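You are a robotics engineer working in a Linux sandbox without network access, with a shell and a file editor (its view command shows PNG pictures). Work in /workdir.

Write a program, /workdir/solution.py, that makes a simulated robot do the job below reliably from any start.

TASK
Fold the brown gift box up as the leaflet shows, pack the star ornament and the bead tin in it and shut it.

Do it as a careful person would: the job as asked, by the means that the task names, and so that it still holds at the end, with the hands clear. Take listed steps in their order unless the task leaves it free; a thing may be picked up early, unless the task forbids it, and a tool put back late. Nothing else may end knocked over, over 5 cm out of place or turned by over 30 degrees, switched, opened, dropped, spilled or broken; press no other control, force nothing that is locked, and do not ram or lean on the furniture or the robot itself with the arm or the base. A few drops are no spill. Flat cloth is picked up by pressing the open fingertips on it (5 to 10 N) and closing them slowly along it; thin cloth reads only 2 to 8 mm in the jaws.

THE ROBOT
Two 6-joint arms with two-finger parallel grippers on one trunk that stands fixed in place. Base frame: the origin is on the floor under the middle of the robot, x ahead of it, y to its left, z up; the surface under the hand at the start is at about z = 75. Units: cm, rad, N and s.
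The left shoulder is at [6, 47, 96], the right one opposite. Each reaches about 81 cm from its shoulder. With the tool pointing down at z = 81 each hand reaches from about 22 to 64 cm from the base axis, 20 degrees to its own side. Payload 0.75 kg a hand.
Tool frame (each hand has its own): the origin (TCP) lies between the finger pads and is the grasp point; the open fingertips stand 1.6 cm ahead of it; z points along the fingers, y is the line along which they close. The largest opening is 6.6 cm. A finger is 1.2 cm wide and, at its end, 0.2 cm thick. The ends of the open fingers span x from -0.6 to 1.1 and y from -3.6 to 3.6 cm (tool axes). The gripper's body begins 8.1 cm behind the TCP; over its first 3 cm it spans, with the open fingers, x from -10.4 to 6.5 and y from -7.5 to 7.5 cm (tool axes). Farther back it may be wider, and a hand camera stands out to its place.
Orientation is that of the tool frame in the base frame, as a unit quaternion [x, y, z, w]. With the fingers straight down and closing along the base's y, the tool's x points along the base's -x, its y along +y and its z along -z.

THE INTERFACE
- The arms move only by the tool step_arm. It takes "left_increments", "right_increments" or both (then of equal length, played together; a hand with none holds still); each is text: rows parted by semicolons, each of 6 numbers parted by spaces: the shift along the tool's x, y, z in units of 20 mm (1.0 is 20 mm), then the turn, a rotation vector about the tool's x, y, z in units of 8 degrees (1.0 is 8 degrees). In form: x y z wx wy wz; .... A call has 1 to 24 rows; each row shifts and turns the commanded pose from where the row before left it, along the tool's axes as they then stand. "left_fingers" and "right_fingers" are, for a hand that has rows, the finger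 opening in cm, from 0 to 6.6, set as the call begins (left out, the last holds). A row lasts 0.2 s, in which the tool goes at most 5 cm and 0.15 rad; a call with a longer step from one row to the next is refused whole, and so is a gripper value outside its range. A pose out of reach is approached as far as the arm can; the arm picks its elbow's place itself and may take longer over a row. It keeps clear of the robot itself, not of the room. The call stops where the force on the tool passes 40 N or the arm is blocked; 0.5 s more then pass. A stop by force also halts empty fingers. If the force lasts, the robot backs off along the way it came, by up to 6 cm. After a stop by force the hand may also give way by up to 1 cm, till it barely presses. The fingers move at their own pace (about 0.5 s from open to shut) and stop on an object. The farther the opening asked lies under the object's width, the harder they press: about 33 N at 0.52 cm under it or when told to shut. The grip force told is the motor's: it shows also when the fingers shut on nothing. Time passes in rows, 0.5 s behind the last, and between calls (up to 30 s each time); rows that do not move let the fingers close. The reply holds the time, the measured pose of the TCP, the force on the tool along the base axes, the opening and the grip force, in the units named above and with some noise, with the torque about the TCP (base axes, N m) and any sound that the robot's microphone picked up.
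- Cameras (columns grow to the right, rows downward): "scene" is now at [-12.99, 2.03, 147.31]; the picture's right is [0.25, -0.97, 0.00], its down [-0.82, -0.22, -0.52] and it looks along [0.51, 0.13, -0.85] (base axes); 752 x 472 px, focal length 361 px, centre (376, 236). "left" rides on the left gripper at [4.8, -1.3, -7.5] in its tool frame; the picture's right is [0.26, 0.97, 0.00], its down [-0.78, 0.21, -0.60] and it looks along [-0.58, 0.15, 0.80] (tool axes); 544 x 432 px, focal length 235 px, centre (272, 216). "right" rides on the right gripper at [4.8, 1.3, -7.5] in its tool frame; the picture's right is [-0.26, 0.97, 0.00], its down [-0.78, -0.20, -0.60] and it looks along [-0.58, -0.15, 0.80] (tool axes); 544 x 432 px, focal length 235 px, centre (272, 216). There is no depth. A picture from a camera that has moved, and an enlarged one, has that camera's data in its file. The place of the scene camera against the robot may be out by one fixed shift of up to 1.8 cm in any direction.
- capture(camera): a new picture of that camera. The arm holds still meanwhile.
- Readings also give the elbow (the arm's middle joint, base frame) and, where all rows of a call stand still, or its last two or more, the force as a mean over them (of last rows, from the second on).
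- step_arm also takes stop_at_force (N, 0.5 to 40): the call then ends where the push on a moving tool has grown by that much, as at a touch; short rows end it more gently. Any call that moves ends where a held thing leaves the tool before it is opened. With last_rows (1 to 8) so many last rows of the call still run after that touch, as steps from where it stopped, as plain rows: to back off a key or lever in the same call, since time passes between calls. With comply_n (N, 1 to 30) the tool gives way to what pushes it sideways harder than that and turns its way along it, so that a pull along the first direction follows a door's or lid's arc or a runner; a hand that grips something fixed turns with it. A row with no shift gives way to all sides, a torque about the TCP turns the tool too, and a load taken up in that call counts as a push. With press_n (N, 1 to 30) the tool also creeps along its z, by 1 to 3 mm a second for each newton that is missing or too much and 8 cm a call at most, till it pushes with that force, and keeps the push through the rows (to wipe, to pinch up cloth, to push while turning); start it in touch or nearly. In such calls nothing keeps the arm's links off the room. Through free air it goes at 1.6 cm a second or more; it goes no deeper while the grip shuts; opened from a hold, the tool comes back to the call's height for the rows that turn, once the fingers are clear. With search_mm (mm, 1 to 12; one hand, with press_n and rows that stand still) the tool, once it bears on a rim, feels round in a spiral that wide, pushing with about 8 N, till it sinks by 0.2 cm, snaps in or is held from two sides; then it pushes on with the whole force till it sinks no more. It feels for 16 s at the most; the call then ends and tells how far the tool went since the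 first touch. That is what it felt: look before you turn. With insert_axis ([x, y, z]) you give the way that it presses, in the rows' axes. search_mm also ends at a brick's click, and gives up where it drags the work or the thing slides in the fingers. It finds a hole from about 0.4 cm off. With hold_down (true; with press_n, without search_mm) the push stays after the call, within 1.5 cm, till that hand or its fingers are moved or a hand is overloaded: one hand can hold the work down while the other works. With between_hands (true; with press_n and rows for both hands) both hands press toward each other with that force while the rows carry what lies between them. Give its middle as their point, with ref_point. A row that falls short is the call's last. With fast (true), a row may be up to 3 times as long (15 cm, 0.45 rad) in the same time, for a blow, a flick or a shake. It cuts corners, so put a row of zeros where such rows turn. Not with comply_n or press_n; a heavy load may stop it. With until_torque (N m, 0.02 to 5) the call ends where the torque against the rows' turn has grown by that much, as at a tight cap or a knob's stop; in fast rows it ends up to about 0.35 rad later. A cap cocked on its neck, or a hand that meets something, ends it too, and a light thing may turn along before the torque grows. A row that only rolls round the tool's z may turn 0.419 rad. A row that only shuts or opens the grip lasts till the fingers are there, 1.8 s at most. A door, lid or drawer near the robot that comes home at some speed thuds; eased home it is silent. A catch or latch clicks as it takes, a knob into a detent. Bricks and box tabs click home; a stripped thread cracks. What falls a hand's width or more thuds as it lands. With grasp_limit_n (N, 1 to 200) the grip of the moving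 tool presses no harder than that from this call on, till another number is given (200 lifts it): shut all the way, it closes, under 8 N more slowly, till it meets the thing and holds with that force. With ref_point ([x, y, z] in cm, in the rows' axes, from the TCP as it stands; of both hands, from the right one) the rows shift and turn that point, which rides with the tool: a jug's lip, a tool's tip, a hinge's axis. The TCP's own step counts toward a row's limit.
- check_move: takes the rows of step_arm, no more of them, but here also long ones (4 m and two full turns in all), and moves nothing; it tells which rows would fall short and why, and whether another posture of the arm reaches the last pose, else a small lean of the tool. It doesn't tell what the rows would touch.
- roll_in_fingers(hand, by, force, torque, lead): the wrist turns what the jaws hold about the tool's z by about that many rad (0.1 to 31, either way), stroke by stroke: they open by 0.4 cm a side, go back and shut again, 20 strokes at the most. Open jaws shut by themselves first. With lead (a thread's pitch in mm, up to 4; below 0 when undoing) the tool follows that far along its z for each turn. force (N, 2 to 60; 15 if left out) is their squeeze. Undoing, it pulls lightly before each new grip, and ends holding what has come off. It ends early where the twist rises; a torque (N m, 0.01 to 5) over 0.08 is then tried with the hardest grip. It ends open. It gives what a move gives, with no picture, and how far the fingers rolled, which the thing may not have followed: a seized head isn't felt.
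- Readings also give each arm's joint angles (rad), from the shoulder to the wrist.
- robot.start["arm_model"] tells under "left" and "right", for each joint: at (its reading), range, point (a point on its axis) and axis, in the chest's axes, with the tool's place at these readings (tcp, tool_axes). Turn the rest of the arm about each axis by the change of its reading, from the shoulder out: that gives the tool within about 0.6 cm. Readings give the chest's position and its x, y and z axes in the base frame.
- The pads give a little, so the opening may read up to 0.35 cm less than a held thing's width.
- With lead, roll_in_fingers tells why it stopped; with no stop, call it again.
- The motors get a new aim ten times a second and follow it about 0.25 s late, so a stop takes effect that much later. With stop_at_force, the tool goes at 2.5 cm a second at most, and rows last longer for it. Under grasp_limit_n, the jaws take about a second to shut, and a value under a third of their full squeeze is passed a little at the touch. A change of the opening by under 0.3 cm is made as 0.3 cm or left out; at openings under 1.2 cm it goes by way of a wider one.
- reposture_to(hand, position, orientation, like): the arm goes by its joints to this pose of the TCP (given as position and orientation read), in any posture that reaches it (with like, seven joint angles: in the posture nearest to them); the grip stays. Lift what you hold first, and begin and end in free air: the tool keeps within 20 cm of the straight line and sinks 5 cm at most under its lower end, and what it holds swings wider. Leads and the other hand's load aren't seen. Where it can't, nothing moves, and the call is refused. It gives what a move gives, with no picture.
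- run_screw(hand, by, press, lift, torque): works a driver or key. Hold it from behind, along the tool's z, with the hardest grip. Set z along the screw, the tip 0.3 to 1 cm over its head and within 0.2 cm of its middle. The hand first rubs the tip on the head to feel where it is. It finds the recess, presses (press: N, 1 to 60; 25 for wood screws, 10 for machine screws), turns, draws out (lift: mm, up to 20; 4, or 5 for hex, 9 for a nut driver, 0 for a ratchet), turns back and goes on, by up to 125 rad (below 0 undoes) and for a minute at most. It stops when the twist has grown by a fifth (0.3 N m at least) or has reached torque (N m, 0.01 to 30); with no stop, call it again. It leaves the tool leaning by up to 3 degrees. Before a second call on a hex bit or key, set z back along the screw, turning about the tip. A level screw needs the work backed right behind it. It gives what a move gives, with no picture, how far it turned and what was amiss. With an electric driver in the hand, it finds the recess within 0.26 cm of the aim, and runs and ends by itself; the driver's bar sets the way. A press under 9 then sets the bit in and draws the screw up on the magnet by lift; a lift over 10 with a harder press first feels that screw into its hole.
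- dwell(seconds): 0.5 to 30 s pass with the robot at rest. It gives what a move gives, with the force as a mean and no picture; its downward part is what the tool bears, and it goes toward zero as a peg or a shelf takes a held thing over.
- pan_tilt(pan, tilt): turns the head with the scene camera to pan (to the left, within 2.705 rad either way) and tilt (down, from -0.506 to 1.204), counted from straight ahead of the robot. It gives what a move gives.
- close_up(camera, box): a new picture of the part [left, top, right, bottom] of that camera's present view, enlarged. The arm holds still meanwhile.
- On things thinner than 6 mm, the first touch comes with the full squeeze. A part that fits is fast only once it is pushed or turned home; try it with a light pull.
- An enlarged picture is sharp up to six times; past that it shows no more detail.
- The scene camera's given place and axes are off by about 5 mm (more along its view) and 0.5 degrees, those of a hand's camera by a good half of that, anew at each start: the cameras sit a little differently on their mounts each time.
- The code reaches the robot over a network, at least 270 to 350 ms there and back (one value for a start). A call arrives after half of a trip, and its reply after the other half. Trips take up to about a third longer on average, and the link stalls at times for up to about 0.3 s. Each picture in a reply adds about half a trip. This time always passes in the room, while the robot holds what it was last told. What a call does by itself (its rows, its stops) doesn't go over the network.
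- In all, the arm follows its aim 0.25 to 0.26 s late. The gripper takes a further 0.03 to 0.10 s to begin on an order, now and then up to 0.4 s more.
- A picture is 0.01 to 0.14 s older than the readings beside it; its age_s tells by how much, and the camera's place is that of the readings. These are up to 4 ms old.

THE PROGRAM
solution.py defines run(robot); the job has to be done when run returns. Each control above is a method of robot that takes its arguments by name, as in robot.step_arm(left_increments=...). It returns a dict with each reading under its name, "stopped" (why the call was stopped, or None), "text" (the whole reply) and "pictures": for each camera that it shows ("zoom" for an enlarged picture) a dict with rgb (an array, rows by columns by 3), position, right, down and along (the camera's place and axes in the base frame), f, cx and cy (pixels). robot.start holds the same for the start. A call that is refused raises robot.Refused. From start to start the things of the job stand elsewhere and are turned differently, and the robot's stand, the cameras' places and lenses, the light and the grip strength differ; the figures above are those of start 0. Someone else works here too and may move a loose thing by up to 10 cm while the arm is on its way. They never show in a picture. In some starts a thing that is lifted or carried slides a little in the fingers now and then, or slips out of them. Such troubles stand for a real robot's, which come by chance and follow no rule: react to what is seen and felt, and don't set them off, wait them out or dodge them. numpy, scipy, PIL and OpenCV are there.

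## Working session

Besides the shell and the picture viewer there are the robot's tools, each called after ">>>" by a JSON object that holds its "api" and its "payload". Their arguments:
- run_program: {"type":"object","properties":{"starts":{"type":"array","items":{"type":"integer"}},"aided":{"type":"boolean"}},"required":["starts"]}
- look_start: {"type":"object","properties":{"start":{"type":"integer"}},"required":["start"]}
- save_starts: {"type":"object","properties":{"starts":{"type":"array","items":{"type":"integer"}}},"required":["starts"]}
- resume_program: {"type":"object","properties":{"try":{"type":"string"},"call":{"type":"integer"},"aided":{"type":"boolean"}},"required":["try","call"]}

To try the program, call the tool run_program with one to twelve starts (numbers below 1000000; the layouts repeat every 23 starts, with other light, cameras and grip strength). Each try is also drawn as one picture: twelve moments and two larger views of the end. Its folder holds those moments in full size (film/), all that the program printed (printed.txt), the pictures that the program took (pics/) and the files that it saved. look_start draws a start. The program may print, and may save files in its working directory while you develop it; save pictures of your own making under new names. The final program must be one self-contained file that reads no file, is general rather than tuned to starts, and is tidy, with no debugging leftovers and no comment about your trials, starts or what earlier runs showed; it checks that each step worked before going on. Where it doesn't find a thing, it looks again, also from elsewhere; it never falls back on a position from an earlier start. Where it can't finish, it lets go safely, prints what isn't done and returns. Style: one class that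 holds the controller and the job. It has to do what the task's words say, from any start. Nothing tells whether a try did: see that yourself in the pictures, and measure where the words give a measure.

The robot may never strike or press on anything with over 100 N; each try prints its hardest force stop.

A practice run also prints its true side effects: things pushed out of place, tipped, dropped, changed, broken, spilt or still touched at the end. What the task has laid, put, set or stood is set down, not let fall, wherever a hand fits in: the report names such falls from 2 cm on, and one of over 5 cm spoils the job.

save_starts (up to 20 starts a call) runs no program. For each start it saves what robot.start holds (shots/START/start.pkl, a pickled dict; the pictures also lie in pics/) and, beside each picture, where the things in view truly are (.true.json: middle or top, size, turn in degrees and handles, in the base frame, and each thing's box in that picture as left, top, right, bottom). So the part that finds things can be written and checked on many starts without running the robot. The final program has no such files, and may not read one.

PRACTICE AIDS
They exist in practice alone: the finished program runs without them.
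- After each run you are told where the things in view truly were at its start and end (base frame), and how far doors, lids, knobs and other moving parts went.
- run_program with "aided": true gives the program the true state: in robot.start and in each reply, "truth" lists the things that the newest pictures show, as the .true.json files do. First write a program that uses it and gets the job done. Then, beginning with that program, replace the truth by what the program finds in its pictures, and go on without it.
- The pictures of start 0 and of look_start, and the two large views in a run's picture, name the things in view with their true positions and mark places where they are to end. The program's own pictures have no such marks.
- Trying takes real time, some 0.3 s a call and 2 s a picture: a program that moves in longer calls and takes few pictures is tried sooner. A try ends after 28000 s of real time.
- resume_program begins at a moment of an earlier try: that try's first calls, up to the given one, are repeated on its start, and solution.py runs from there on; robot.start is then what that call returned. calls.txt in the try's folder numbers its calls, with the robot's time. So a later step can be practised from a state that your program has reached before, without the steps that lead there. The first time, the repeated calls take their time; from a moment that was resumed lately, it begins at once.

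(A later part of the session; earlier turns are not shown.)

```bash
cd /workdir; cat src/f_job.py
```

```text
    # ------------------------------------------------------------------------ what the steps have in common

    def locked(self):
        return self.clicks > 0 and self.angle('front') > 80

    def attempt(self, aim, action, *arguments):
        try:
            action(*arguments)
        except RuntimeError as trouble:
            print(f'Trying to {aim}: {trouble}.')
            return False
        return True

    def let_go(self):
        for hand in self.engaged[::-1]:
            self.attempt('let go', self.withdraw, hand)

    def clear_away(self):
        for hand in HANDS * 2:
            self.attempt('clear away', self.park, hand)

    def review(self):
        """Let go, the hand that came last first, and look at the box from where the hands are and from above."""
        self.let_go()
        views = [self.snap(hand) for hand in HANDS if not self.parked(hand)]
        self.clear_away()
        view, stayed = self.look_down()
        for views in ([view] + views * stayed, [view]):
            self.refit(views, searching=True)
            if self.agreement(view, self.shape(), EVERY_PANEL, .48) > 0:
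                return
            self.expect(self.shape())
        raise RuntimeError('the box does not look as it should')

    def insist(self, goal, lack, step, tries):
        """Do a step till the pictures show that nothing is lacking; each near miss earns a little leniency."""
        leniency = 0
        for _ in range(tries):
            before, self.chosen = lack(), None
            if before <= leniency:
                return True
            leniency = min(leniency + 1.5, LENIENCY) if before < 10 else 0
            smooth = self.attempt(goal, step)
            self.review()
            if self.chosen and not (smooth and lack() < before - 4):
                self.chosen[0].failures.append(self.chosen[1])
        return lack() <= LENIENCY

    def reach(self, way, tip, jaws, searching=False):
        """Bring a hand to where its work begins, and make sure that the box is still where it was."""
        self.withdraw(way.hand)
        self.arms[way.hand].flip = way.flip
        tool = self.tool_for(way.hand, tip)
        centres, radii = (part[:-2 * len(FINGER)] for part in arm_balls(way.hand, tool, jaws))
        if clearance(centres, radii, self.obstacles + [TABLE]) < -.7:
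            raise RuntimeError(f'there is no room for the {way.hand} hand')
        self.travel(way.hand, tool, jaws)
        views = [self.snap(way.hand)]
        if not self.engaged:
            view, stayed = self.look_down()
            if not stayed:
                raise RuntimeError('the box has moved')
            views.append(view)
        elif searching:
            views.append(self.snap('scene'))
        self.refit(views, searching)

    def take(self, way, grip, jaws=2.5, depth=2.1, thickness=(.1, .6)):
        """Clasp a panel; `grip` gives the tip frame by the estimate as it then stands."""
        self.reach(way, back_off(grip(), depth + 2.5), jaws)
        self.settle(way.hand, back_off(grip(), depth + .7))
        self.go(way.hand, grip(), pace=1.5)
        self.seize(way.hand, *thickness)

    def hold_front(self, way):
        """Each grip on the front wall works its tabs a little loose, so they are pressed home again from time to time."""
        if self.grips_left <= 0:
            (presser,), _ = self.choose(('press',))
            self.press_top(presser)
            self.park(presser.hand)
        self.grips_left -= 1
        self.take(way, lambda: front_grip(way), depth=3.6, thickness=(.55, 1.3))

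    def on_top(self, way):
        """A loaded finger drifts toward its shoulder, so it is set down on the farther part of the front wall's top."""
        return shift(y=-.18 * np.sign(apply(inverse(self.box()), [SHOULDER[way.hand]])[0, 1])) @ top_press(way)

    def press_top(self, way):
        spot = self.on_top(way)
        self.bear_on(way, spot, 32)
        self.pause(1.5)
        height = self.tip(way.hand, measured=True)[2, 3]
        self.go(way.hand, spot, above(spot, 1.5))
        if height < 4.7:
            self.stages['press', ].failures.append((self.state[PLACE].copy(), (way.index[0], 0)))
            raise RuntimeError('the finger has slipped off the front wall')
        self.grips_left = 4

    def bear_on(self, way, spot, force):
        self.reach(way, back_off(spot, 5), 0)
        self.settle(way.hand, above(spot, .8))
        self.go(way.hand, spot, (spot, down(force)), pace=1.2)

    def lift_off(self, hand, path, upright, jaws=None):
        """A slanting fingertip may stick in the card and lift the box with it; pressed down more upright, it comes free."""
        def free():
            return self.shows_lying(hand, 1.2) or self.shows_lying('scene', .25)

        self.go(hand, *path, jaws=jaws, free=True)
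        self.engaged.remove(hand)
        if not free():
            for force in (12, 16, 20):
                self.go(hand, above(upright, 1), upright, (upright, down(force)), pace=.6, wait=2)
                self.go(hand, upright, above(upright, 1.5), path[-1], pace=1)
                if free():
                    break
            raise RuntimeError('the box has come away with the finger')

    def overbend(self, hand, name, grip, top, rest):
        """Card springs back, so take a crease well past its place, let it set there and ease it back."""
        start = self.angle(name)
        top = next((angle for angle in range(top, top - 12, -2) if self.attainable(hand, self.tool_for(hand, grip(angle + 1)))), top)
        self.expect({name: rest})
        self.go(hand, *[grip(angle) for angle in np.linspace(start, top, 12)])
        self.pause(5)
        self.go(hand, *[grip(angle) for angle in np.linspace(top, rest + 2, 7)])

    # ------------------------------------------------------------------------ the steps

    def look_round(self):
        """Find the mat and the flat box, and learn from it how each arm's readings err."""
        for hand in HANDS:
            self.travel(hand, PARKED[hand], WIDE)
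        self.locate()
        self.refit(self.look_down()[:1])
        self.survey()
        for hand in HANDS:
            view = self.overlook(hand, self.state[PLACE][:2])
            for spans in ((6, 6, 12), (1.5, 1.5, 4)):
                self.sight_box(view, spans)
            self.refit([view])
            self.park(hand)
        self.survey()
        self.plan()

    def overlook(self, hand, spot):
        """A picture of a spot on the table, taken by a hand from well above."""
        heading = np.degrees(np.arctan2(*(SHOULDER[hand][:2] - spot)[::-1]))
        poses = (shift(*spot, MAT_HEIGHT) @ rz(heading) @ shift(back, 0, 19) @ ry(back - 10) @ rz(180) @ DOWN
                 for back in range(10, 40, 4))
        self.travel(hand, next((pose for pose in poses if self.solve(hand, pose)[1] > 3), PARKED[hand]), WIDE)
        return self.snap(hand)

    def pinch(self, name, angle, way):
        """Break a crease of the flat card: one finger bears on this side of it, the other prises the edge up.

        The card is thin, so each finger first feels how high it lands, which tells the roll that sets both down.
        """
        hand, rise, span = way.hand, LENGTHS[name] * sin(angle), LENGTHS[name] * cos(angle)
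        jaws, press = span + 1.25, down(15 if angle > 6 else 20)

        def pivot(height, roll, opening=jaws):
            return astride(name, way, -.5, height, roll, -opening / 2)

        def touch(pose, finger):
            self.go(hand, pose, (pose, press), pace=.5, wait=1)
            return apply(self.tip(hand, True), [(0, finger, 0)])[0, 2] - TIP_HALF_WIDTH * abs(sin(way.lean))

        self.reach(way, pivot(rise + 3, 0), WIDE)
        self.settle(hand, pivot(rise + 1.3, -2), jaws=jaws)
        mat = touch(pivot(jaws * sin(7), -7), jaws / 2)
        card = touch(pivot(mat + CARD, 2), -jaws / 2)
        sag = (self.tip(hand, True) - self.tip(hand))[2, 1]
        level = np.clip(np.degrees((mat - card) / jaws - sag), -6, 1) - .2 + min(angle, 10) / 4
        self.go(hand, (pivot(card, level), press))
        self.expect({name: .5 * angle + 20})
        squeeze = dict(jaws=span - .9, grasp_limit_n=7 if angle < 2.5 else 11)
        self.go(hand, *[(pivot(card, level, jaws - closed), press) for closed in np.linspace(0, .85, 5)], wait=1, **squeeze)
        caught, rolls = self.opening(hand), level + np.r_[np.linspace(.6, 3, 5), np.linspace(4.5, 24, 9), np.linspace(27.6, 43, 5)]
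        if caught > span - .4:
            self.go(hand, *[(pivot(card + .004 * roll, roll, min(caught, span + .6)), press) for roll in rolls], **squeeze)
            self.pause(2.5)
        self.go(hand, above(self.tip(hand), 1.3), jaws=self.opening(hand), pace=.7)
        self.lift_off(hand, (above(self.tip(hand), .5), pivot(4.5, 0)), pivot(card, 3, WIDE), WIDE)
        if caught <= span - .4:
            raise RuntimeError('the finger has missed the edge')

    def gather(self, name, way):
        """Shut the jaws round a side that is partly up, so that it rises between them."""
        self.reach(way, astride(name, way, 2, 6), WIDE)
        hand, angle, length = way.hand, self.angle(name), LENGTHS[name]
        rise, span = length * sin(angle), length * cos(angle)
        foot = astride(name, way, -.4, .3, 0, -span / 2 - .55)
        self.settle(hand, above(foot, rise + .5), jaws=span + 1.1)
        self.go(hand, foot, (foot, down(6)), pace=.7)
        self.expect({name: 50})
        self.arms[hand].gripping = True
        self.go(hand, (astride(name, way, -.2, .3, 0, -span / 2), down(6)), jaws=0, grasp_limit_n=10, wait=3)
        self.go(hand, *[astride(name, way, (length - rise / sin(a) / 2) * cos(a), .25 + .9 * (length * sin(a) - rise))
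                        for a in np.linspace(angle, 90, 9)], jaws=0, grasp_limit_n=20, pace=.5, wait=2)
        self.seize(hand)

    def fold_side(self, name):
        angle, bending = self.angle(name), self.stages['bend', name]
        if angle < 22:
            return self.pinch(name, angle, *self.begin(('pinch', name)))
        if angle < 62:
            way, = self.begin(('pinch', name), bending.table.min(0))
            self.survey()
            self.gather(name, way)
            out = self.tip(way.hand, measured=True)[2, 3] - CARD / 2
            self.haul(way.hand, bending.table[(slice(None), *way.index)] + bending.later)
        else:
            (way,), out = self.begin(('bend', name)), 3.
            self.take(way, lambda: side_grip(name, way, self.angle(name)))
        self.expect({name: 80})
        self.go(way.hand, *[side_grip(name, way, angle, out) for angle in np.linspace(90, 130, 6)],
                (side_grip(name, way, SIDE_BEND, out), down(16)))
        self.pause(5)
        self.go(way.hand, *[side_grip(name, way, angle, out) for angle in np.linspace(130, 82, 7)])
        self.haul(way.hand, bending.later)

    def fold_ear(self, name):
        side = PANELS[name].parent
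        if self.locked():
            way, holder = self.begin(('ear again', name))
            self.hold_front(holder)
        else:
            way, holder = self.begin(('ear' if self.angle('front') < 10 else 'ear meanwhile', name))
            self.bear_on(holder, finger_on(holder), 8)
        self.take(way, lambda: ear_grip(name, way, self.angle(name), self.angle(side)))
        upright = max(86, self.angle(side))
        self.overbend(way.hand, name, lambda angle: ear_grip(name, way, angle, upright), EAR_BEND, 86)

    def loosen_inner(self):
        self.pinch('inner', self.angle(*ROLLED), *self.begin(('pinch', 'inner')))

    def curl_front(self):
        """Curl the inner wall over, then raise the front wall by it while the other hand keeps the base down."""
        raising = self.stages['raise', ]
        way, = self.begin(('curl',), raising.table.min(0))
        self.survey()
        self.take(way, lambda: inner_grip(way, [self.angle(name) for name in ROLLED]), 2.2, 1.9)
        self.expect(dict(top=15, inner=58))
        self.go(way.hand, *[inner_grip(way, angles) for angles in CURL[:3]], pace=1)
        self.haul(way.hand, raising.table[(slice(None), *way.index)] + raising.later, .1)
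        self.go(way.hand, *[(inner_grip(way, angles), down(3)) for angles in CURL[3:]], pace=1)
        self.expect(dict(zip(ROLLED, CURL[-1])))
        _, holder = self.choose(('raise',), held=way)[0]
        self.bear_on(holder, finger_on(holder), 12)
        self.expect(dict(front=26, top=3, inner=52))
        self.go(way.hand, *[(inner_grip(way, angles), 5 * face(angles[0])) for angles in RAISE], pace=1)
        self.pause(3.5)
        self.go(way.hand, inner_grip(way, (24, 10, 46)), pace=1)
        self.withdraw(way.hand)

    def push_front(self):
        """Push the front wall upright from below, so that its crease sets further."""
        way, holder = self.begin(('push',))
        self.bear_on(holder, finger_on(holder), 12)
        self.reach(way, above(front_push(way, max(self.angle('front') - 8, 9), 8.9), 3), 0)
        start = self.angle('front')
        under = max(start - 8, 9)
        self.settle(way.hand, front_push(way, under, 7.9), front_push(way, under, 5.9))
        self.expect(dict(front=49))
        self.go(way.hand, front_push(way, under), *[(front_push(way, angle), force * face(angle)) for angle, force
                                                    in zip(np.linspace(start, 86, 8), (1, 4, 5, 5, 5, 5, 5, 5))], pace=1)
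        self.pause(4)
        self.go(way.hand, (front_push(way, 70), 3 * face(70)), front_push(way, 55), front_push(way, 40), front_push(way, 40, 7.9))

    def stand_sides(self, way):
        """Hold both sides upright: the jaws bear on the back ears' sloping corners and squeeze them together."""
        self.reach(way, above(over_ears(way, self.shape()), 4), WIDE)
        corners, lean = over_ears(way, self.shape()), 92 - self.angle('left side', 'right side') / 2
        self.settle(way.hand, above(corners, .8))
        self.go(way.hand, corners, (corners, down(14)), pace=.4, wait=1)
        drift = 0
        for sink in 4.6 * np.radians(np.linspace(0, lean, int(max(lean, 0) / 3) + 2)[1:]):
            drift += .7 * (self.tip(way.hand, measured=True) - corners)[1, 3]
            self.go(way.hand, (shift(0, -drift, -sink) @ corners, down(14)), jaws=WIDE - 2 * sink, wait=2, grasp_limit_n=7)
        self.expect({'left side': 90, 'right side': 90})

    def press_tabs(self, way, presser):
        """One hand bears on the wall's top while the other slides down it in a light grip, which draws the inner wall along."""
        spot, grip = above(self.on_top(presser), .2), self.tip(way.hand, measured=True)
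        self.reach(presser, above(spot, 2.5), 0)
        self.settle(presser.hand, above(spot, .7))
        self.go(presser.hand, spot, (above(spot, -.4), down(15)), wait=1)
        self.arms[way.hand].holding = False
        self.go(way.hand, (grip, down(8)), jaws=self.opening(way.hand) - .12, wait=2)
        for force, depth in ((20, .4), (26, .8), (31, 1.1), (33, 1.4)):
< truncated lines 293-301 >
... front wall and press its tabs home."""
        way, clamp, presser = self.begin(('roll',))
        self.stand_sides(clamp)
        rest = np.array([self.angle(name) for name in ROLLED])
        path = [(*np.maximum(step[:3], np.minimum(rest, (60, 40, 85))), *step[3:]) for step in ROLL]
        self.reach(way, shift(0, 2.5, .5) @ rolling(way, *path[0]), path[0][4])
        self.settle(way.hand, shift(y=1.2) @ rolling(way, *path[0]))
        self.expect(dict(zip(ROLLED, ROLL[-1])))
        self.clicks = 0
        try:
            for step in path:
                *_, jaws, inward, downward = step
                self.go(way.hand, (rolling(way, *step), (0, -inward, -downward)), jaws=jaws, pace=1, swing=4, wait=3, grasp_limit_n=200)
            self.seize(way.hand, .55, 1.7)
            self.press_tabs(way, presser)
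        finally:
            self.expect(dict(zip(ROLLED, (90, 90, 90) if self.clicks else (55, 30, 75))))
            if self.clicks:
                del self.unsure['top'], self.unsure['inner']
            else:
                self.withdraw(clamp.hand)
                self.unroll(way, path[::-2] + path[:1])

    def unroll(self, way, path):
        """An inner wall that has not locked springs against the jaws, so ease it out the way that it went in."""
        self.arms[way.hand].gripping = self.arms[way.hand].holding = False
        for step in path:
            self.go(way.hand, shift(y=.3) @ rolling(way, *step), jaws=max(step[4] + 1, self.opening(way.hand)), pace=1)
        self.go(way.hand, shift(0, 2.5, .5) @ rolling(way, *path[-1]))

    def fold_front(self):
        """The hands work close to the back ears here, so these are looked at again each time."""
        ear = min(BACK_EARS, key=self.angle)
        try:
            if self.angle('front') < 16:
                self.curl_front()
            elif self.angle('front') < 42:
                self.push_front()
            elif self.angle(ear) < 77:
                self.fold_ear(ear)
            else:
                self.roll_front()
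        finally:
            self.expect({name: self.angle(name) for name in BACK_EARS})

    def fold_back(self):
        """One hand tips the box so that the other can take the flap, and by it raises the back wall and creases the lid."""
        way, holder = self.begin(('back',))
        hand, first = way.hand, lowering(*map(self.angle, COVER))
        self.hold_front(holder)
        grip = self.tip(holder.hand)
        self.arms[hand].flip = way.flip
        self.travel(hand, self.tool_for(hand, back_off(flap_grip(way, *first[0]), 7)), 6.4)
        self.expect(dict(back=41, lid=12, flap=0))
        try:
            self.go(holder.hand, *[tilted(tilt) @ grip for tilt in np.linspace(0, first[0][0], 6)], swing=4)
            self.settle(hand, back_off(flap_grip(way, *first[0]), 3.7))
            self.go(hand, flap_grip(way, *first[0]), pace=1.5)
            self.seize(hand)
            self.go_together({hand: [flap_grip(way, *angles) for angles in first],
                              holder.hand: [tilted(angles[0]) @ grip for angles in first]}, 9, 20)
        except RuntimeError:
            self.withdraw(hand)
            self.go(holder.hand, grip, swing=3)
            raise
        for path in (ERECT, CREASE_LID[:-1]):
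            self.go(hand, *[flap_grip(way, *angles) for angles in path], pace=2.5)
            self.pause(4)
        self.go(hand, flap_grip(way, *CREASE_LID[-1]), pace=2.5)

    def fold_wing(self, name):
        way, holder = self.begin(('wing', name), task=wing_task(name, self.shape()))
        self.hold_front(holder)
        self.take(way, lambda: wing_grip(name, way, self.shape(), self.angle(name)), 3, 1.6)
        self.expect(dict(flap=-10))
        self.overbend(way.hand, name, lambda angle: wing_grip(name, way, self.shape(), angle), WING_BEND, 90)

    def fold_flap(self):
        way, holder = self.begin(('flap',), task=flap_task(self.shape()))
        self.hold_front(holder)
        self.take(way, lambda: flap_grip(way, 0, *map(self.angle, COVER)), 3, 2.4)
        folding = flap_folding(self.shape())[1:]
        self.expect(dict(back=41, lid=13, flap=65))
        for path, pull, seconds in ((folding, 5, 4), (LIFT_LID, 3, 2.5)):
            self.go(way.hand, *[(flap_grip(way, *angles), pull * face(90 - sum(angles[1:3]))) for angles in path], pace=2)
            self.pause(seconds)
        self.go(way.hand, flap_grip(way, 0, 44, 12, 68), pace=2)

    def seek(self, name):
        """Look for a thing all over the mat: from the head, then in the box and round it with the hands."""
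        self.survey()
        middle, spans = (*self.mat.mean(0), 0), np.ptp(self.mat, axis=0) / 2 + 4
        found = self.find_thing(name, self.snap('scene', grid(*(self.mat.T + (-5, 5)), [MAT_HEIGHT])), middle, spans)
        for hand, aside in (('left', 0), ('left', 20), ('right', -20)):
            if found is None:
                found = self.find_thing(name, self.overlook(hand, self.state[PLACE][:2] + (0, aside)), middle, spans)
                self.park(hand)
        if found is None:
            raise RuntimeError('it is not to be seen')
        self.things[name] = found
        return lying(found.place, found.height)

    def spot(self, name):
        """Where a thing was last seen, in the box frame."""
        found = self.things.get(name)
        return apply(inverse(self.box()), [(*found.place[:2], 0)])[0, :2] if found else np.full(2, 99.)

    def unpacked(self, name):
        """What a thing lacks of being packed; one that has fallen into the box is worth two tries at setting it down."""
        return BARRED if np.abs(self.spot(name)).max() > 6 else 3 * (name not in self.set_down)

    def pack(self, name):
        thing, pose = THINGS[name], self.seek(name)
        if not self.unpacked(name):
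            return
        self.set_down.discard(name)
        effort = [self.strain(hand, self.state[None, PLACE], fetching(thing, inverse(self.box()) @ pose), self.bounds).min() for hand in HANDS]
        self.begin(('seat', name), np.array(effort)[:, None])
        other, seats = self.spot(*THINGS.keys() - {name}), np.vstack([thing.seat, grid((-3.5, 3.5), (-3.4, 3))])
        seat = seats[np.minimum(np.linalg.norm(seats - other, axis=1), 5.8).argmax()]
        fetch = fetching(thing, inverse(self.box()) @ pose, seat, self.shape())
        costs = np.vstack([self.strain(hand, self.state[None, PLACE], fetch, self.bounds) for hand in HANDS])
        way = way_of(fetch, *np.unravel_index(costs.argmin(), costs.shape))
        place = self.pick_up(name, way)
        self.go(way.hand, *ferry(thing, way, place, seat, self.shape()), pace=2.2)
        self.settle(way.hand, seated(thing, way, seat, 1.4))
        self.seize(way.hand, *thing.width, force=15)
        self.go(way.hand, seated(thing, way, seat), (seated(thing, way, seat), down(4)), pace=.6)
        self.grip(way.hand, self.opening(way.hand) + 1.1)
        self.arms[way.hand].gripping = self.arms[way.hand].holding = False
        self.set_down.add(name)
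        self.go(way.hand, above(self.tip(way.hand), 6), free=True)
        self.engaged.remove(way.hand)
        self.things[name] = self.find_thing(name, self.snap(way.hand), place_of(self.box() @ shift(*seat)), (4, 4))

    def pick_up(self, name, way):
        """Close in on a thing by the hand's own camera and lift it; gives the place that it had in the box frame."""
        thing, hand, found = THINGS[name], way.hand, self.things[name]

        def pose():
            return inverse(self.box()) @ lying(found.place, found.height)

        grip = thing_grip(thing, way)
        self.reach(way, back_off(pose() @ grip, 7), WIDE)
        for _ in range(2):
            before, found = found, self.find_thing(name, self.snap(hand), found.place, (11, 11))
            if found is None or np.linalg.norm((found.place - before.place)[:2]) > 2.5:
                raise RuntimeError('it has moved')
            self.settle(hand, above(pose() @ grip, 2.6))
        for height in (0, 1.5):
            self.go(hand, above(pose() @ grip, height), pace=1.2)
            self.seize(hand, *thing.width, force=15)
        return place_of(pose())

    def steady_front(self, way):
        """Press the front wall's tabs fully home once more, then bear on it from where the lid will not come."""
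        spot = front_press(way)
        self.press_top(way)
        self.settle(way.hand, above(spot, 1.5), above(spot, .8))
        self.go(way.hand, spot, (spot, down(12.5)), pace=1.2)
        return spot

    def tuck_flap(self, way, pusher, push):
        """One finger curls the flap in while the other draws the lid down after it.

        The pushing hand backs them and tells how far the box slides. A flap that lands on the wall is curled in further.
        """
        self.reach(way, tucking(way, 'flap', 56, self.angle('flap'), 2.3, gap=3), TUCK_JAWS, searching=True)
        lid, flap = self.angle('lid'), self.angle('flap')
        self.expect(dict(back=45, lid=24, flap=75))
        if not 45 < lid < 74:
            raise RuntimeError('the lid has not followed')
        self.settle(way.hand, tucking(way, 'flap', lid, flap, 2.3, gap=1))
        path = [(lid, angle, 2.3) for angle in np.linspace(flap, TUCK_BEND, 3)]
        path += [(angle, TUCK_BEND, (TUCK_JAWS * sin(angle + TUCK_SLOPE) - .19) / sin(TUCK_BEND))
                 for angle in (62, 68, 73, 77, 80) if angle > lid]
        squeeze = 0
        for lead in (.45, .85, 1.25):
            for step in path:
                aim, force = tucking(way, 'flap', *step), tuck_force(*step, flap) + down(2 * (step[0] > lid))
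                for _ in range(3 if step[1] == TUCK_BEND else 1):
                    self.go_together({way.hand: [(shift(y=-squeeze) @ aim, force)],
                                      pusher.hand: [(shift(y=squeeze / 3) @ push[0], push[1] - (0, .8 * force[1], 0))]}, pace=.5)
                    ahead, high = (self.tip(way.hand, True) - aim)[1:3, 3]
                    short = lead + ahead - (self.tip(pusher.hand, True) - push[0])[1, 3]
                    squeeze = np.clip(squeeze + .6 * short, 0, lead + .8)
                    if short < .25:
                        break
            if high < .25 + lead / 4:
                break
            path = path[-4:-3] + path[-4:]
        else:
            raise RuntimeError('the flap has caught on the front wall')
        self.go_together({way.hand: [(tucking(way, 'lid', 80, 0, 12.94, 60), down(2)), (tucking(way, 'lid', 81, 0, 12.94, 75), down(3))],
                          pusher.hand: [push]}, swing=3)
        self.press_lid(way)

    def press_lid(self, way):
        """One finger pushes the lid down till the other meets the front wall, so that it ends level."""
        self.unsure.update(back=45, lid=24, flap=75)
        self.expect(dict(back=90, lid=89, flap=90))
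        level = tucking(way, 'lid', 90, 0, 12.7, 90)
        self.go(way.hand, (tucking(way, 'lid', 82, 0, 12.8, 90), down(2)), (level, down(3)), (level, down(12)), pace=.5, swing=3, wait=6)

    def shut(self):
        """Push the back wall upright and the lid over till the wings have entered, then tuck the flap in."""
        if self.angle('back', 'lid') <= 165 and (self.angle('lid') > 30 or self.angle('flap') < 50):
            return self.fold_flap()
        way, presser, tucker = self.begin(('shut',))
        if self.angle('back', 'lid') > 165:
            self.reach(tucker, tucking(tucker, 'lid', 70, 0, 12.8, 90), TUCK_JAWS)
            self.settle(tucker.hand, tucking(tucker, 'lid', self.angle('back', 'lid') - 93, 0, 12.8, 90))
            return self.press_lid(tucker)
        spot = self.steady_front(presser)

        def first():
            return self.angle('back'), self.angle('lid'), 11.5, max(17, self.angle('back', 'lid') - 32), 0

        self.reach(way, back_off(lid_push(way, *first(), gap=1.2), 2.5), SWING_JAWS)
        self.settle(way.hand, lid_push(way, *first(), gap=.8))
        path = [first()] + [step for step in SWING if step[0] + step[1] > self.angle('back', 'lid') + 8]
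        self.expect(dict(back=90, lid=55))
        steps = [(lid_push(way, *step), step[4] * face(-step[0] - step[1]) + down(step[4] / 4)) for step in path]
        try:
            for step in steps:
                self.go(way.hand, step, pace=.6)
                if (self.tip(way.hand, True) - step[0])[2, 3] > .8:
                    raise RuntimeError('the lid is stuck')
            push = steps[-1][0], steps[-1][1] - (0, 1.5, 0)
            self.go(way.hand, push)
            self.lift_off(presser.hand, (spot, shift(0, 3.7, 3) @ spot), spot @ rx(-18))
            del self.unsure['back']
            self.tuck_flap(tucker, way, push)
        finally:
            self.withdraw(tucker.hand)
            back = [lid_push(way, *step, gap=.6) for step in path[::-1]]
            self.go(way.hand, *[tip for tip in back if tip[1, 3] < self.tip(way.hand)[1, 3]], pace=1.2)

    # ------------------------------------------------------------------------ the job

    def goals(self):
        """The job in the leaflet's order: each goal with what it lacks, the step toward it and the tries it may take."""
        def crease(name, way, least, step, tries=4):
            return f'fold the {name} {way}', lambda: least - self.angle(name), partial(step, name), tries

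        def thing(name):
            return f'pack the {name}', partial(self.unpacked, name), partial(self.pack, name), 8

        return [*(crease(f'{side} side', 'up', 77, self.fold_side, 12) for side in SIDES),
                *(crease(f'{side} back ear', 'in', 82, self.fold_ear) for side in SIDES),
                ('loosen the inner wall', lambda: 24 - self.angle(*ROLLED), self.loosen_inner, 9),
                *(crease(f'{side} front ear', 'in', 82, self.fold_ear) for side in SIDES),
                ('fold the front up and roll it in', lambda: BARRED * (not self.locked()), self.fold_front, 9),
                *(crease(f'{side} back ear', 'clear of the back', 84, self.fold_ear) for side in SIDES),
                ('fold the back up', lambda: 33 - self.angle('back'), self.fold_back, 4),
                *(crease(f'{side} wing', 'in', 88, self.fold_wing) for side in SIDES),
                ('fold the flap in', lambda: max(57 - self.angle('flap'), 45 - self.angle('back', 'lid')), self.fold_flap, 4),
                *map(thing, THINGS),
                ('shut the lid', lambda: 176 - self.angle('back', 'lid'), self.shut, 7)]

    def run(self):
        goals = self.goals()
        try:
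            self.look_round()
            while goals and self.insist(*goals[0]):
                del goals[0]
        except Exception as trouble:
            print(f'Stopped: {trouble}.')
        self.let_go()
        self.clear_away()
        print('Not done: ' + '; '.join(goal[0] for goal in goals) if goals else 'The box is folded, packed and shut.')


def run(robot):
    GiftBoxJob(robot).run()
```

```bash
cd /workdir; cat src/e_planner.py; cat src/c_control.py
```

```text
    # ------------------------------------------------------------------------ the planner

    def strain(self, hand, places, task, obstacles=None):
        """What each way of doing a task costs a hand, with the box at each of the places."""
        balls, costs = hand_balls(task.opening), []
        for some in np.array_split(places, task.tools.size * len(places) // 500000 + 1):
            tools = lying(some, MAT_HEIGHT)[:, None, None] @ task.tools
            joints, slack = self.solve(hand, tools)
            cost = (task.costs + shortfall(joint_margin(joints).min(-1) - .03, .25) + shortfall(slack.min(-1) - task.slack, 2.5)
                    + .1 * np.abs(joints[..., 5]).max(-1) + BARRED * (np.abs(np.diff(joints, axis=-2)) > 3.3).any((-1, -2)))
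            viable = cost < BARRED
            centres = apply(tools[viable], balls[:, :3])
            off_mat = ((centres[..., -2:, 0] < self.mat[0, 0] + 1) & (centres[..., -2:, 2] < MAT_HEIGHT + 1.3)).any((-1, -2))
            cost[viable] += shortfall(clearance(centres, balls[:, 3], obstacles or self.obstacles).min(-1) + .2, 1.5) + BARRED * off_mat
            costs.append(cost)
        return np.vstack(costs)

    def crowding(self, places, shape):
        """What it costs that the box comes near each of the other things, and that its base leaves the mat."""
        rim = apply(lying(places, MAT_HEIGHT), rim_points(shape)[::2])
        return np.array([shortfall(clearance(rim, 0, [obstacle]) - .3, 1.2) for obstacle in self.obstacles]
                        + [shortfall(rim[..., PIECES.panel[::2] == 0, 0].min(-1) - self.mat[0, 0] + 3.5, 3.5)])

    def passage(self):
        """What it costs to slide the box to each of the places, coming nearer to things than it is already."""
        here = self.state[PLACE]
        costs = np.array([self.crowding(places, self.shape()) for places in np.linspace(here, self.places, 10)])
        return (costs.max(0) - costs[0]).sum(0) + np.linalg.norm((self.places - here) / (20, 20, 60), axis=1)

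    def weigh(self, key, places):
        """The cost of a stage for each place of the box, leading hand and way, and the other hand's best ways."""
        first, *others = self.stages[key].tasks
        costs = np.stack([self.strain(hand, places, first) for hand in HANDS], 1)
        partners = np.zeros((len(others),) + costs.shape, np.int16)
        middle = lying(places.mean(0), MAT_HEIGHT)
        for lead, (hand, other) in enumerate((HANDS, HANDS[::-1])):
            for number, task in enumerate(others):
                helping = self.strain(other, places, task)
                mine, theirs = (part.min(0) < part.min() + 6 for part in (costs[:, lead], helping))
                clash = shortfall(arm_gaps(arm_balls(hand, middle @ first.tools[mine, -number:], first.opening),
                                           arm_balls(other, middle @ task.tools[theirs], task.opening)) - ARM_GUARD, 3.5)
                costs[:, lead, ~mine] += BARRED
                for row, offers in enumerate(helping[:, theirs]):
                    costs[row, lead, mine] += (clash + offers).min(1)
                    partners[number, row, lead, mine] = np.flatnonzero(theirs)[(clash + offers).argmin(1)]
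        return costs, partners

    def plan(self):
        """Work out, from the last stage backward, what each place of the box is worth for the rest of the job."""
        (near, right), (_, left) = self.mat
        places = grid(np.arange(near + 6, near + 23, 2), np.arange(max(right + 15, -28), min(left - 15, 28), 1.5),
                      180 * round(self.state[2] / 180) + np.arange(-37.5, 55, 7.5))
        crowding = [self.crowding(places, stage.shape).sum(0) for stage in self.stages.values()]
        self.places = places[np.min(crowding, 0) < BARRED]
        later = np.zeros(len(self.places))
        for key, stage in reversed(self.stages.items()):
            self.tabulate(key)
            stage.later, worth = later, stage.table.min((1, 2)) * (not stage.spare) + later
            later = np.minimum(worth - worth.min(), MOVE_COST)

    def tabulate(self, key):
        stage = self.stages[key]
        crowding = self.crowding(self.places, stage.shape).sum(0)
        stage.table = np.full((len(self.places), 2, len(stage.tasks[0].costs)), 3. * BARRED)
        stage.table[crowding < BARRED] = self.weigh(key, self.places[crowding < BARRED])[0]
        stage.table += crowding[:, None, None]

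    def disfavour(self, key, places):
        """Ways that are like one that has failed cost more, and so does its hand near the place where it failed."""
        stage = self.stages[key]
        costs, values = np.zeros((len(places),) + stage.table.shape[1:]), stage.tasks[0].values
        for place, (lead, option) in stage.failures:
            costs[:, lead] += np.exp(-(((places - place) / (4, 4, 12)) ** 2).sum(1))[:, None] + (values == values[option]).mean(1)
        return costs

    def choose(self, key, extra=0., held=None):
        """The hands and ways for a stage with the box where it is, and their cost."""
        stage, here = self.stages[key], self.state[None, PLACE]
        costs, partners = self.weigh(key, here)
        costs = (costs + extra + self.disfavour(key, here))[0]
        lead, option = held.index if held else np.unravel_index(costs.argmin(), costs.shape)
        ways = [way_of(stage.tasks[0], lead, option)]
        ways += [way_of(task, 1 - lead, partner[0, lead, option]) for task, partner in zip(stage.tasks[1:], partners)]
        return ways, costs[lead, option]

    def begin(self, key, extra=0., task=None):
        """Move the box first if that pays, then share the stage's tasks out between the hands; `task` replaces the leading one."""
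        stage = self.stages[key]
        if task:
            stage.tasks[0] = task
            self.tabulate(key)
        worth = (stage.table + extra + self.disfavour(key, self.places)).min((1, 2)) + stage.later
        for price in (MOVE_COST, 3 * MOVE_COST, BARRED, None):
            ways, cost = self.choose(key, extra)
            nearest = np.linalg.norm((self.places - self.state[PLACE]) / (1, 1, 4), axis=1).argmin()
            if price is None or not self.move_box(worth, cost + stage.later[nearest] - price):
                break
        self.chosen = stage, (self.state[PLACE].copy(), ways[0].index)
        return ways

    def move_box(self, worth, bid):
        """Take the box by a standing wall to a better place, if there is one that is worth less than the bid."""
        walls = ['front'] if self.locked() else [name for name in ('right side', 'left side') if self.angle(name) > 62]
        if worth.min() >= bid or not walls:
            return False
        self.survey()
        total, offers = worth + self.passage(), []
        for name in walls:
            grips = holding_front() if name == 'front' else carrying(name, self.angle(name))
            for lead, hand in enumerate(HANDS):
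                effort = np.maximum(self.strain(hand, self.places, grips), self.strain(hand, self.state[None, PLACE], grips))
                costs = (total[:, None] + effort / 3 + BARRED * (effort > BARRED)).min(0)
                offers.append((costs.min(), name, way_of(grips, lead, costs.argmin())))
        cost, name, way = min(offers, key=lambda offer: offer[0])
        if cost >= bid + 1:
            return False
        if name == 'front':
            self.hold_front(way)
        else:
            self.take(way, lambda: side_grip(name, way, self.angle(name)))
        self.haul(way.hand, worth)
        self.review()
        return True

    def haul(self, hand, worth, lift=.3):
        """Slide the box, held by a wall, to the best of the places that this grip can take it to."""
        tip, here = self.tip(hand), self.state[PLACE].copy()
        tool = tip @ rz(self.arms[hand].flip) @ TIP_TO_TOOL
        grip = Record(tools=np.array([[tool, back_off(tool, 4)]]), costs=0, opening=1, slack=.5)
        effort = self.strain(hand, self.places, grip)[:, 0]
        swing = np.abs(self.solve(hand, lying(self.places, MAT_HEIGHT) @ tool)[0] - self.arms[hand].aim).max(1)
        there = self.places[np.argmin(worth + self.passage() + effort / 3 + BARRED * ((effort > BARRED) | (swing > 2.5)))]
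        path = inverse(self.box()) @ lying(np.linspace(here, there, 4), MAT_HEIGHT) @ tip
        try:
            self.go(hand, *above(path, lift), path[-1], pace=1.5, swing=4)
        finally:
            moved = inverse(self.box()) @ self.tool(hand, self.arms[hand].aim) @ inverse(tool)
            self.state[PLACE] = np.r_[place_of(self.box() @ moved)[:2], here[2] + place_of(moved)[2]]


# ---------------------------------------------------------------------------- the program

# The estimate holds the box's place, its creases, and the errors of each camera and of the arm that bears it.
PLACE, ANGLES = slice(0, 3), slice(3, 17)
ERRORS = {'left': slice(17, 29), 'right': slice(29, 41), 'scene': slice(41, 47)}
ARM_DOUBT = (.35, .35, .3, .008, .008, .008, .012, .01, .01, .04, .03, .03)
ARM_DRIFT = (.05,) * 3 + (.001,) * 9
SCENE_DOUBT = (1.2,) * 3 + (.01,) * 3
LEAST_MATCH, LENIENCY = .25, 4.5
MOVE_COST = 2


class GiftBoxJob:
    """The controller of both arms, the eyes, the planner and the steps of the job.

    A step that goes wrong raises RuntimeError; the hands then let go, the box is looked at and the step is tried anew.
    """

    def __init__(self, robot):
        self.robot, self.reply = robot, robot.start
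        self.state = np.zeros(47)
        self.spread = np.diag(np.r_[5, 5, 10, [.3] * 14, ARM_DOUBT, ARM_DOUBT, SCENE_DOUBT] ** 2)
        self.unsure = {}
        self.arms = {hand: Record(command=self.reading(hand), aim=self.joints(hand), trend=np.zeros(6), bias=np.zeros(6),
                                  load=np.zeros(3), flip=0., gripping=False, holding=False, mount=None)
                     for hand in HANDS}
        self.engaged, self.clicks, self.grips_left = [], 0, 0
        self.head = self.mat = self.places = None
        self.bounds, self.clutter, self.obstacles = [], [], []
        self.things, self.set_down = {}, set()
        self.stages, self.chosen = job_stages(), None

    # ------------------------------------------------------------------------ the estimate

    def box(self):
        return lying(self.state[PLACE], MAT_HEIGHT)

    def shape(self):
        return dict(zip(NAMES[1:], self.state[ANGLES]))

    def angle(self, *names):
        return sum(self.shape()[name] for name in names)

    def doubt(self, index, deviation):
        index = np.arange(len(self.state))[index]
        self.spread[index, index] += np.square(deviation)

    def expect(self, angles):
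        """Note where creases should come to rest; the next look checks them over their whole range."""
        for name, angle in angles.items():
            self.unsure.setdefault(name, self.angle(name))
            self.state[ANGLES][NAMES.index(name) - 1] = angle

    # ------------------------------------------------------------------------ the arms

    def reading(self, hand):
        pose = shift(*self.reply[f'{hand}_position'])
        pose[:3, :3] = Rotation.from_quat(self.reply[f'{hand}_orientation']).as_matrix()
        return pose

    def joints(self, hand):
        return backward(hand, self.reading(hand))[0]

    def opening(self, hand):
        return self.reply[f'{hand}_opening']

    def tool(self, hand, joints):
        """Where the tool truly is at these joint readings."""
        error = self.state[ERRORS[hand]]
        return shift(*error[:3]) @ forward(hand, joints + error[6:])[-1]

    def solve(self, hand, tool):
        error = self.state[ERRORS[hand]]
        joints, slack = backward(hand, shift(*-error[:3]) @ tool)
        return joints - error[6:], slack

    def attainable(self, hand, tool):
        joints, slack = self.solve(hand, tool)
        return slack > .25 and joint_margin(joints) > .01

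    def tool_for(self, hand, tip):
        return self.box() @ tip @ rz(self.arms[hand].flip) @ TIP_TO_TOOL

    def tip(self, hand, measured=False):
        """The tip frame that a hand aims at, or has got to."""
        tool = self.tool(hand, self.joints(hand) if measured else self.arms[hand].aim)
        return inverse(self.box()) @ tool @ inverse(rz(self.arms[hand].flip) @ TIP_TO_TOOL)

    def interpolate(self, hand, steps, pace, swing):
        """Joint angles and forces, row by row, for steps that are tip frames or pairs of one and a force."""
        arm = self.arms[hand]
        rows, pose, load = [(arm.aim, arm.load)], self.tool(hand, arm.aim), arm.load
        for step in steps:
            tip, force = step if isinstance(step, tuple) else (step, np.zeros(3))
            goal, force = self.tool_for(hand, tip), self.box()[:3, :3] @ force
            count = max(np.linalg.norm(goal[:3, 3] - pose[:3, 3]) / pace, np.linalg.norm(force - load) / 6,
                        np.degrees(np.linalg.norm(rotation_between(pose, goal))) / swing, 1)
            for part in np.linspace(0, 1, int(np.ceil(count - .05)) + 1)[1:]:
                between = blend(pose, goal, part)
                joints = self.solve(hand, between)[0]
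                if not self.attainable(hand, between) or np.abs(joints - rows[-1][0]).max() > 1:
                    raise RuntimeError(f'the {hand} arm cannot reach that far')
                rows.append((joints, load + part * (force - load)))
            pose, load = goal, force
        return rows[1:]

    def compensate(self, hand, joints, force):
        """The pose to command so that the soft, sticking joints reach their aim and bear the force."""
        arm = self.arms[hand]
        change = joints - arm.aim
        arm.aim, arm.load, arm.trend = joints, force, np.clip(arm.trend + change / .002, -1, 1)
        points, axes = joint_axes(hand, joints)
        place = forward(hand, joints)[-1][:3, 3]
        give = np.cross(axes, place - points) @ force / JOINT_STIFFNESS
        friction = np.array([4, .25 * np.hypot(*(place - SHOULDER[hand])[:2]), 7.5, 3, 2, 6]) * 1e-3
        held = np.clip(np.abs(give) / friction, 0, 1) * (np.abs(change) < .002)
        return forward(hand, joints - arm.bias + give + friction * arm.trend * (1 - held))[-1]

    def call(self, control, **arguments):
        try:
            reply = getattr(self.robot, control)(**arguments)
        except self.robot.Refused as refusal:
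            raise RuntimeError(f'{control} was refused: {refusal}') from None
        self.reply = {**self.reply, **reply}
        self.clicks += reply['text'].count('click')
        return reply

    def pause(self, seconds):
        self.call('dwell', seconds=seconds)

    def forget_command(self, hand):
        arm = self.arms[hand]
        arm.command, arm.aim, arm.trend, arm.load = self.reading(hand), self.joints(hand), np.zeros(6), np.zeros(3)

    def send(self, commands, jaws, **options):
        """Play the commanded poses of one or both hands together; card that is only pushed may slide off the fingers."""
        last, rows = {hand: self.arms[hand].command for hand in commands}, []
        for index in range(max(map(len, commands.values()))):
            goals = {hand: poses[min(index, len(poses) - 1)] for hand, poses in commands.items()}
            count = 1 + int(max(max(np.linalg.norm((goals[hand] - last[hand])[:3, 3]) / 4.9,
                                    np.linalg.norm(rotation_between(last[hand], goals[hand])) / .147) for hand in goals))
            rows += [{hand: blend(last[hand], goals[hand], (k + 1) / count) for hand in goals} for k in range(count)]
            last = goals
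        options.update({f'{hand}_fingers': float(np.clip(width, 0, WIDE)) for hand, width in jaws.items() if width is not None})
        for first in range(0, len(rows), 24):
            for hand in commands:
                poses = [row[hand] for row in rows[first:first + 24]]
                options[f'{hand}_increments'] = increments([self.arms[hand].command] + poses)
                self.arms[hand].command = poses[-1]
            reply = self.call('step_arm', **options)
            slip = re.search(r'row (\d+) \((\w+) hand\): the held thing left', reply['stopped'] or '')
            if slip and not self.arms[slip[2]].holding:
                rest = {hand: [self.arms[hand].command] for hand in HANDS}
                rest.update({hand: [row[hand] for row in rows[first + int(slip[1]) - 1:]] for hand in commands})
                for hand in HANDS:
                    self.arms[hand].command = self.reading(hand)
                return self.send(rest, jaws)
            halted = [hand for hand in HANDS if reply['stopped'] or f'{hand} hand out of reach' in reply['text']]
            for hand in halted:
                self.forget_command(hand)
            if halted:
                raise RuntimeError(reply['stopped'] or 'a move fell short')

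    def play(self, rows, jaws, free=False, **options):
        before = {hand: self.arms[hand].aim for hand in rows}
        self.send({hand: [self.compensate(hand, *row) for row in rows[hand]] for hand in rows}, jaws, **options)
        for hand in rows if free else ():
            arm = self.arms[hand]
            miss = np.clip(self.joints(hand) - arm.aim, -.02, .02) * (np.abs(arm.aim - before[hand]) > .01)
            arm.bias = np.clip(arm.bias + .4 * miss, -.04, .04)

    def go(self, hand, *steps, jaws=None, pace=3., swing=6.5, wait=0, **options):
        """Move one hand; `free` tells that it ends in free air, where its steady miss can be learnt."""
        rows = self.interpolate(hand, steps, pace, swing)
        self.play({hand: rows + rows[-1:] * wait}, {hand: jaws}, **options)

    def go_together(self, paths, pace=3., swing=6.5):
        self.play({hand: self.interpolate(hand, steps, pace, swing) for hand, steps in paths.items()}, {})

    def settle(self, hand, *steps, jaws=None):
        """Move through free air and take out what miss is left."""
        arm = self.arms[hand]
        self.go(hand, *steps, jaws=jaws, free=True)
        self.engaged += [hand] * (hand not in self.engaged)
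        for _ in range(3):
            if np.linalg.norm((self.tip(hand, True) - self.tip(hand))[:3, 3]) < .15:
                break
            miss, bias = self.joints(hand) - arm.aim, arm.bias
            arm.trend = np.where(np.abs(miss) > .002, -np.sign(miss), arm.trend)
            arm.bias = bias + .8 * miss
            self.go(hand, steps[-1])
            arm.bias = bias + .3 * miss

    def grip(self, hand, jaws, rows=3, force=200):
        self.send({hand: [self.arms[hand].command] * rows}, {hand: jaws}, grasp_limit_n=force)

    def seize(self, hand, least=.1, most=.6, force=200):
        """Shut the jaws and make sure that what they hold is as thick as it should be."""
        self.arms[hand].gripping = True
        self.grip(hand, 0, 3 if force > 30 else 8, force)
        if not least < self.opening(hand) < most:
            raise RuntimeError(f'the {hand} jaws hold {self.opening(hand):.1f} cm')
        self.arms[hand].holding = True

    def elbow_room(self, hand, tools, opening):
        """How much nearer to the other arm a hand in these poses might come."""
        other = HANDS[1 - HANDS.index(hand)]
        centres, radii = arm_balls(hand, tools, opening)
        others, other_radii = arm_balls(other, self.tool(other, self.arms[other].aim), self.opening(other))
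        gaps = cdist(centres.reshape(-1, 3), others).reshape(centres.shape[:-1] + (-1,)) - other_radii - radii[:, None]
        return gaps.min((-1, -2)) - ARM_GUARD

    def withdraw(self, hand, distance=4.5):
        """Let go and back out along the fingers, as far as there is room."""
        arm = self.arms[hand]
        if hand not in self.engaged:
            return
        tip, jaws = self.tip(hand), max(2.5, self.opening(hand) + 1.6) if arm.gripping else None
        exits = [pose for pose in [back_off(tip, distance * part) for part in (1, .75, .5)] + [above(tip, 2)]
                 if self.attainable(hand, self.tool_for(hand, pose))]
        arm.gripping = arm.holding = False
        self.engaged.remove(hand)
        if exits:
            tools = self.tool_for(hand, np.array(exits))
            room = np.minimum(self.elbow_room(hand, tools, jaws or 0), clearance(*arm_balls(hand, tools, jaws or 0), self.bounds))
            self.go(hand, *[tip] * (2 if jaws else 1), exits[np.minimum(room, .5).argmax()], jaws=jaws, free=True)
        else:
            self.grip(hand, jaws)

    def travel(self, hand, goal, jaws=None):
        """Take the tool to a pose by the shortest of some joint-space routes that keeps clear of everything."""
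        self.withdraw(hand)
        if not self.attainable(hand, goal):
            raise RuntimeError(f'the {hand} arm cannot reach that far')
        arm = self.arms[hand]

        def escapes(pose):
            home = unit(SHOULDER[hand][:2] - pose[:2, 3])
            poses = [shift(*home * back, up) @ pose for up, back in ((0, 0), (3, 0), (3, 4), (7, 2), (8, 9), (14, 6), (20, 14))]
            return [self.solve(hand, pose)[0] for pose in poses if self.attainable(hand, pose)]

        end = self.solve(hand, goal)[0]
        starts, ends = escapes(self.tool(hand, arm.aim)) or [arm.aim], escapes(goal)
        routes = np.array([(arm.aim, a, middle, b, end) for a in starts for b in ends
                           for middle in ((a + b) / 2, self.solve(hand, PARKED[hand])[0])])
        samples = np.concatenate([np.linspace(routes[:, k], routes[:, k + 1], count, axis=1)[:, 1:]
                                  for k, count in enumerate((4, 9, 9, 4))], 1)
        tools, opening = self.tool(hand, samples), max(self.opening(hand), jaws or 0)
        between = self.elbow_room(hand, tools, opening)
        solids = [TABLE] + self.obstacles + panel_blocks(self.shape(), self.box())
        solids += panel_blocks({**self.shape(), **self.unsure}, self.box(), np.array(NAMES)[~carried_by(self.unsure)])
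        gap = np.minimum(between, clearance(*arm_balls(hand, tools, opening), solids))
        length = np.linalg.norm(np.diff(routes, axis=1), axis=-1).sum(-1)
        for best in np.argsort(length + .1 * (np.maximum(0, 3 - gap) ** 2).sum(-1) + 5 * np.maximum(0, 1 - gap.min(-1)))[:12]:
            if between[best].min() > 2 or self.allowed(hand, samples[best, 2:]):
                break
        else:
            raise RuntimeError(f'the {hand} arm has the other in its way')
        rows = [joints for a, b in zip(routes[best], routes[best, 1:])
                for joints in np.linspace(a, b, int(np.ceil(np.linalg.norm((b - a) * (1.5, 1.5, 1.2, 1, 1, 1)) / .125 - .01)) + 1)[1:]]
        self.play({hand: [(joints, np.zeros(3)) for joints in rows or [end]]}, {hand: jaws}, free=True)

    def allowed(self, hand, path):
        """Whether the robot's own guard lets a hand pass through these joint angles."""
        arm = self.arms[hand]
        rows = increments([arm.command, *forward(hand, path - arm.bias)[-1]])
        try:
            return 'other arm' not in self.robot.check_move(**{f'{hand}_increments': rows})['text']
        except self.robot.Refused:
            return False

    def parked(self, hand):
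        return np.linalg.norm((self.tool(hand, self.arms[hand].aim) - PARKED[hand])[:3, 3]) < 4

    def park(self, hand):
        if not self.parked(hand):
            self.travel(hand, PARKED[hand])
```

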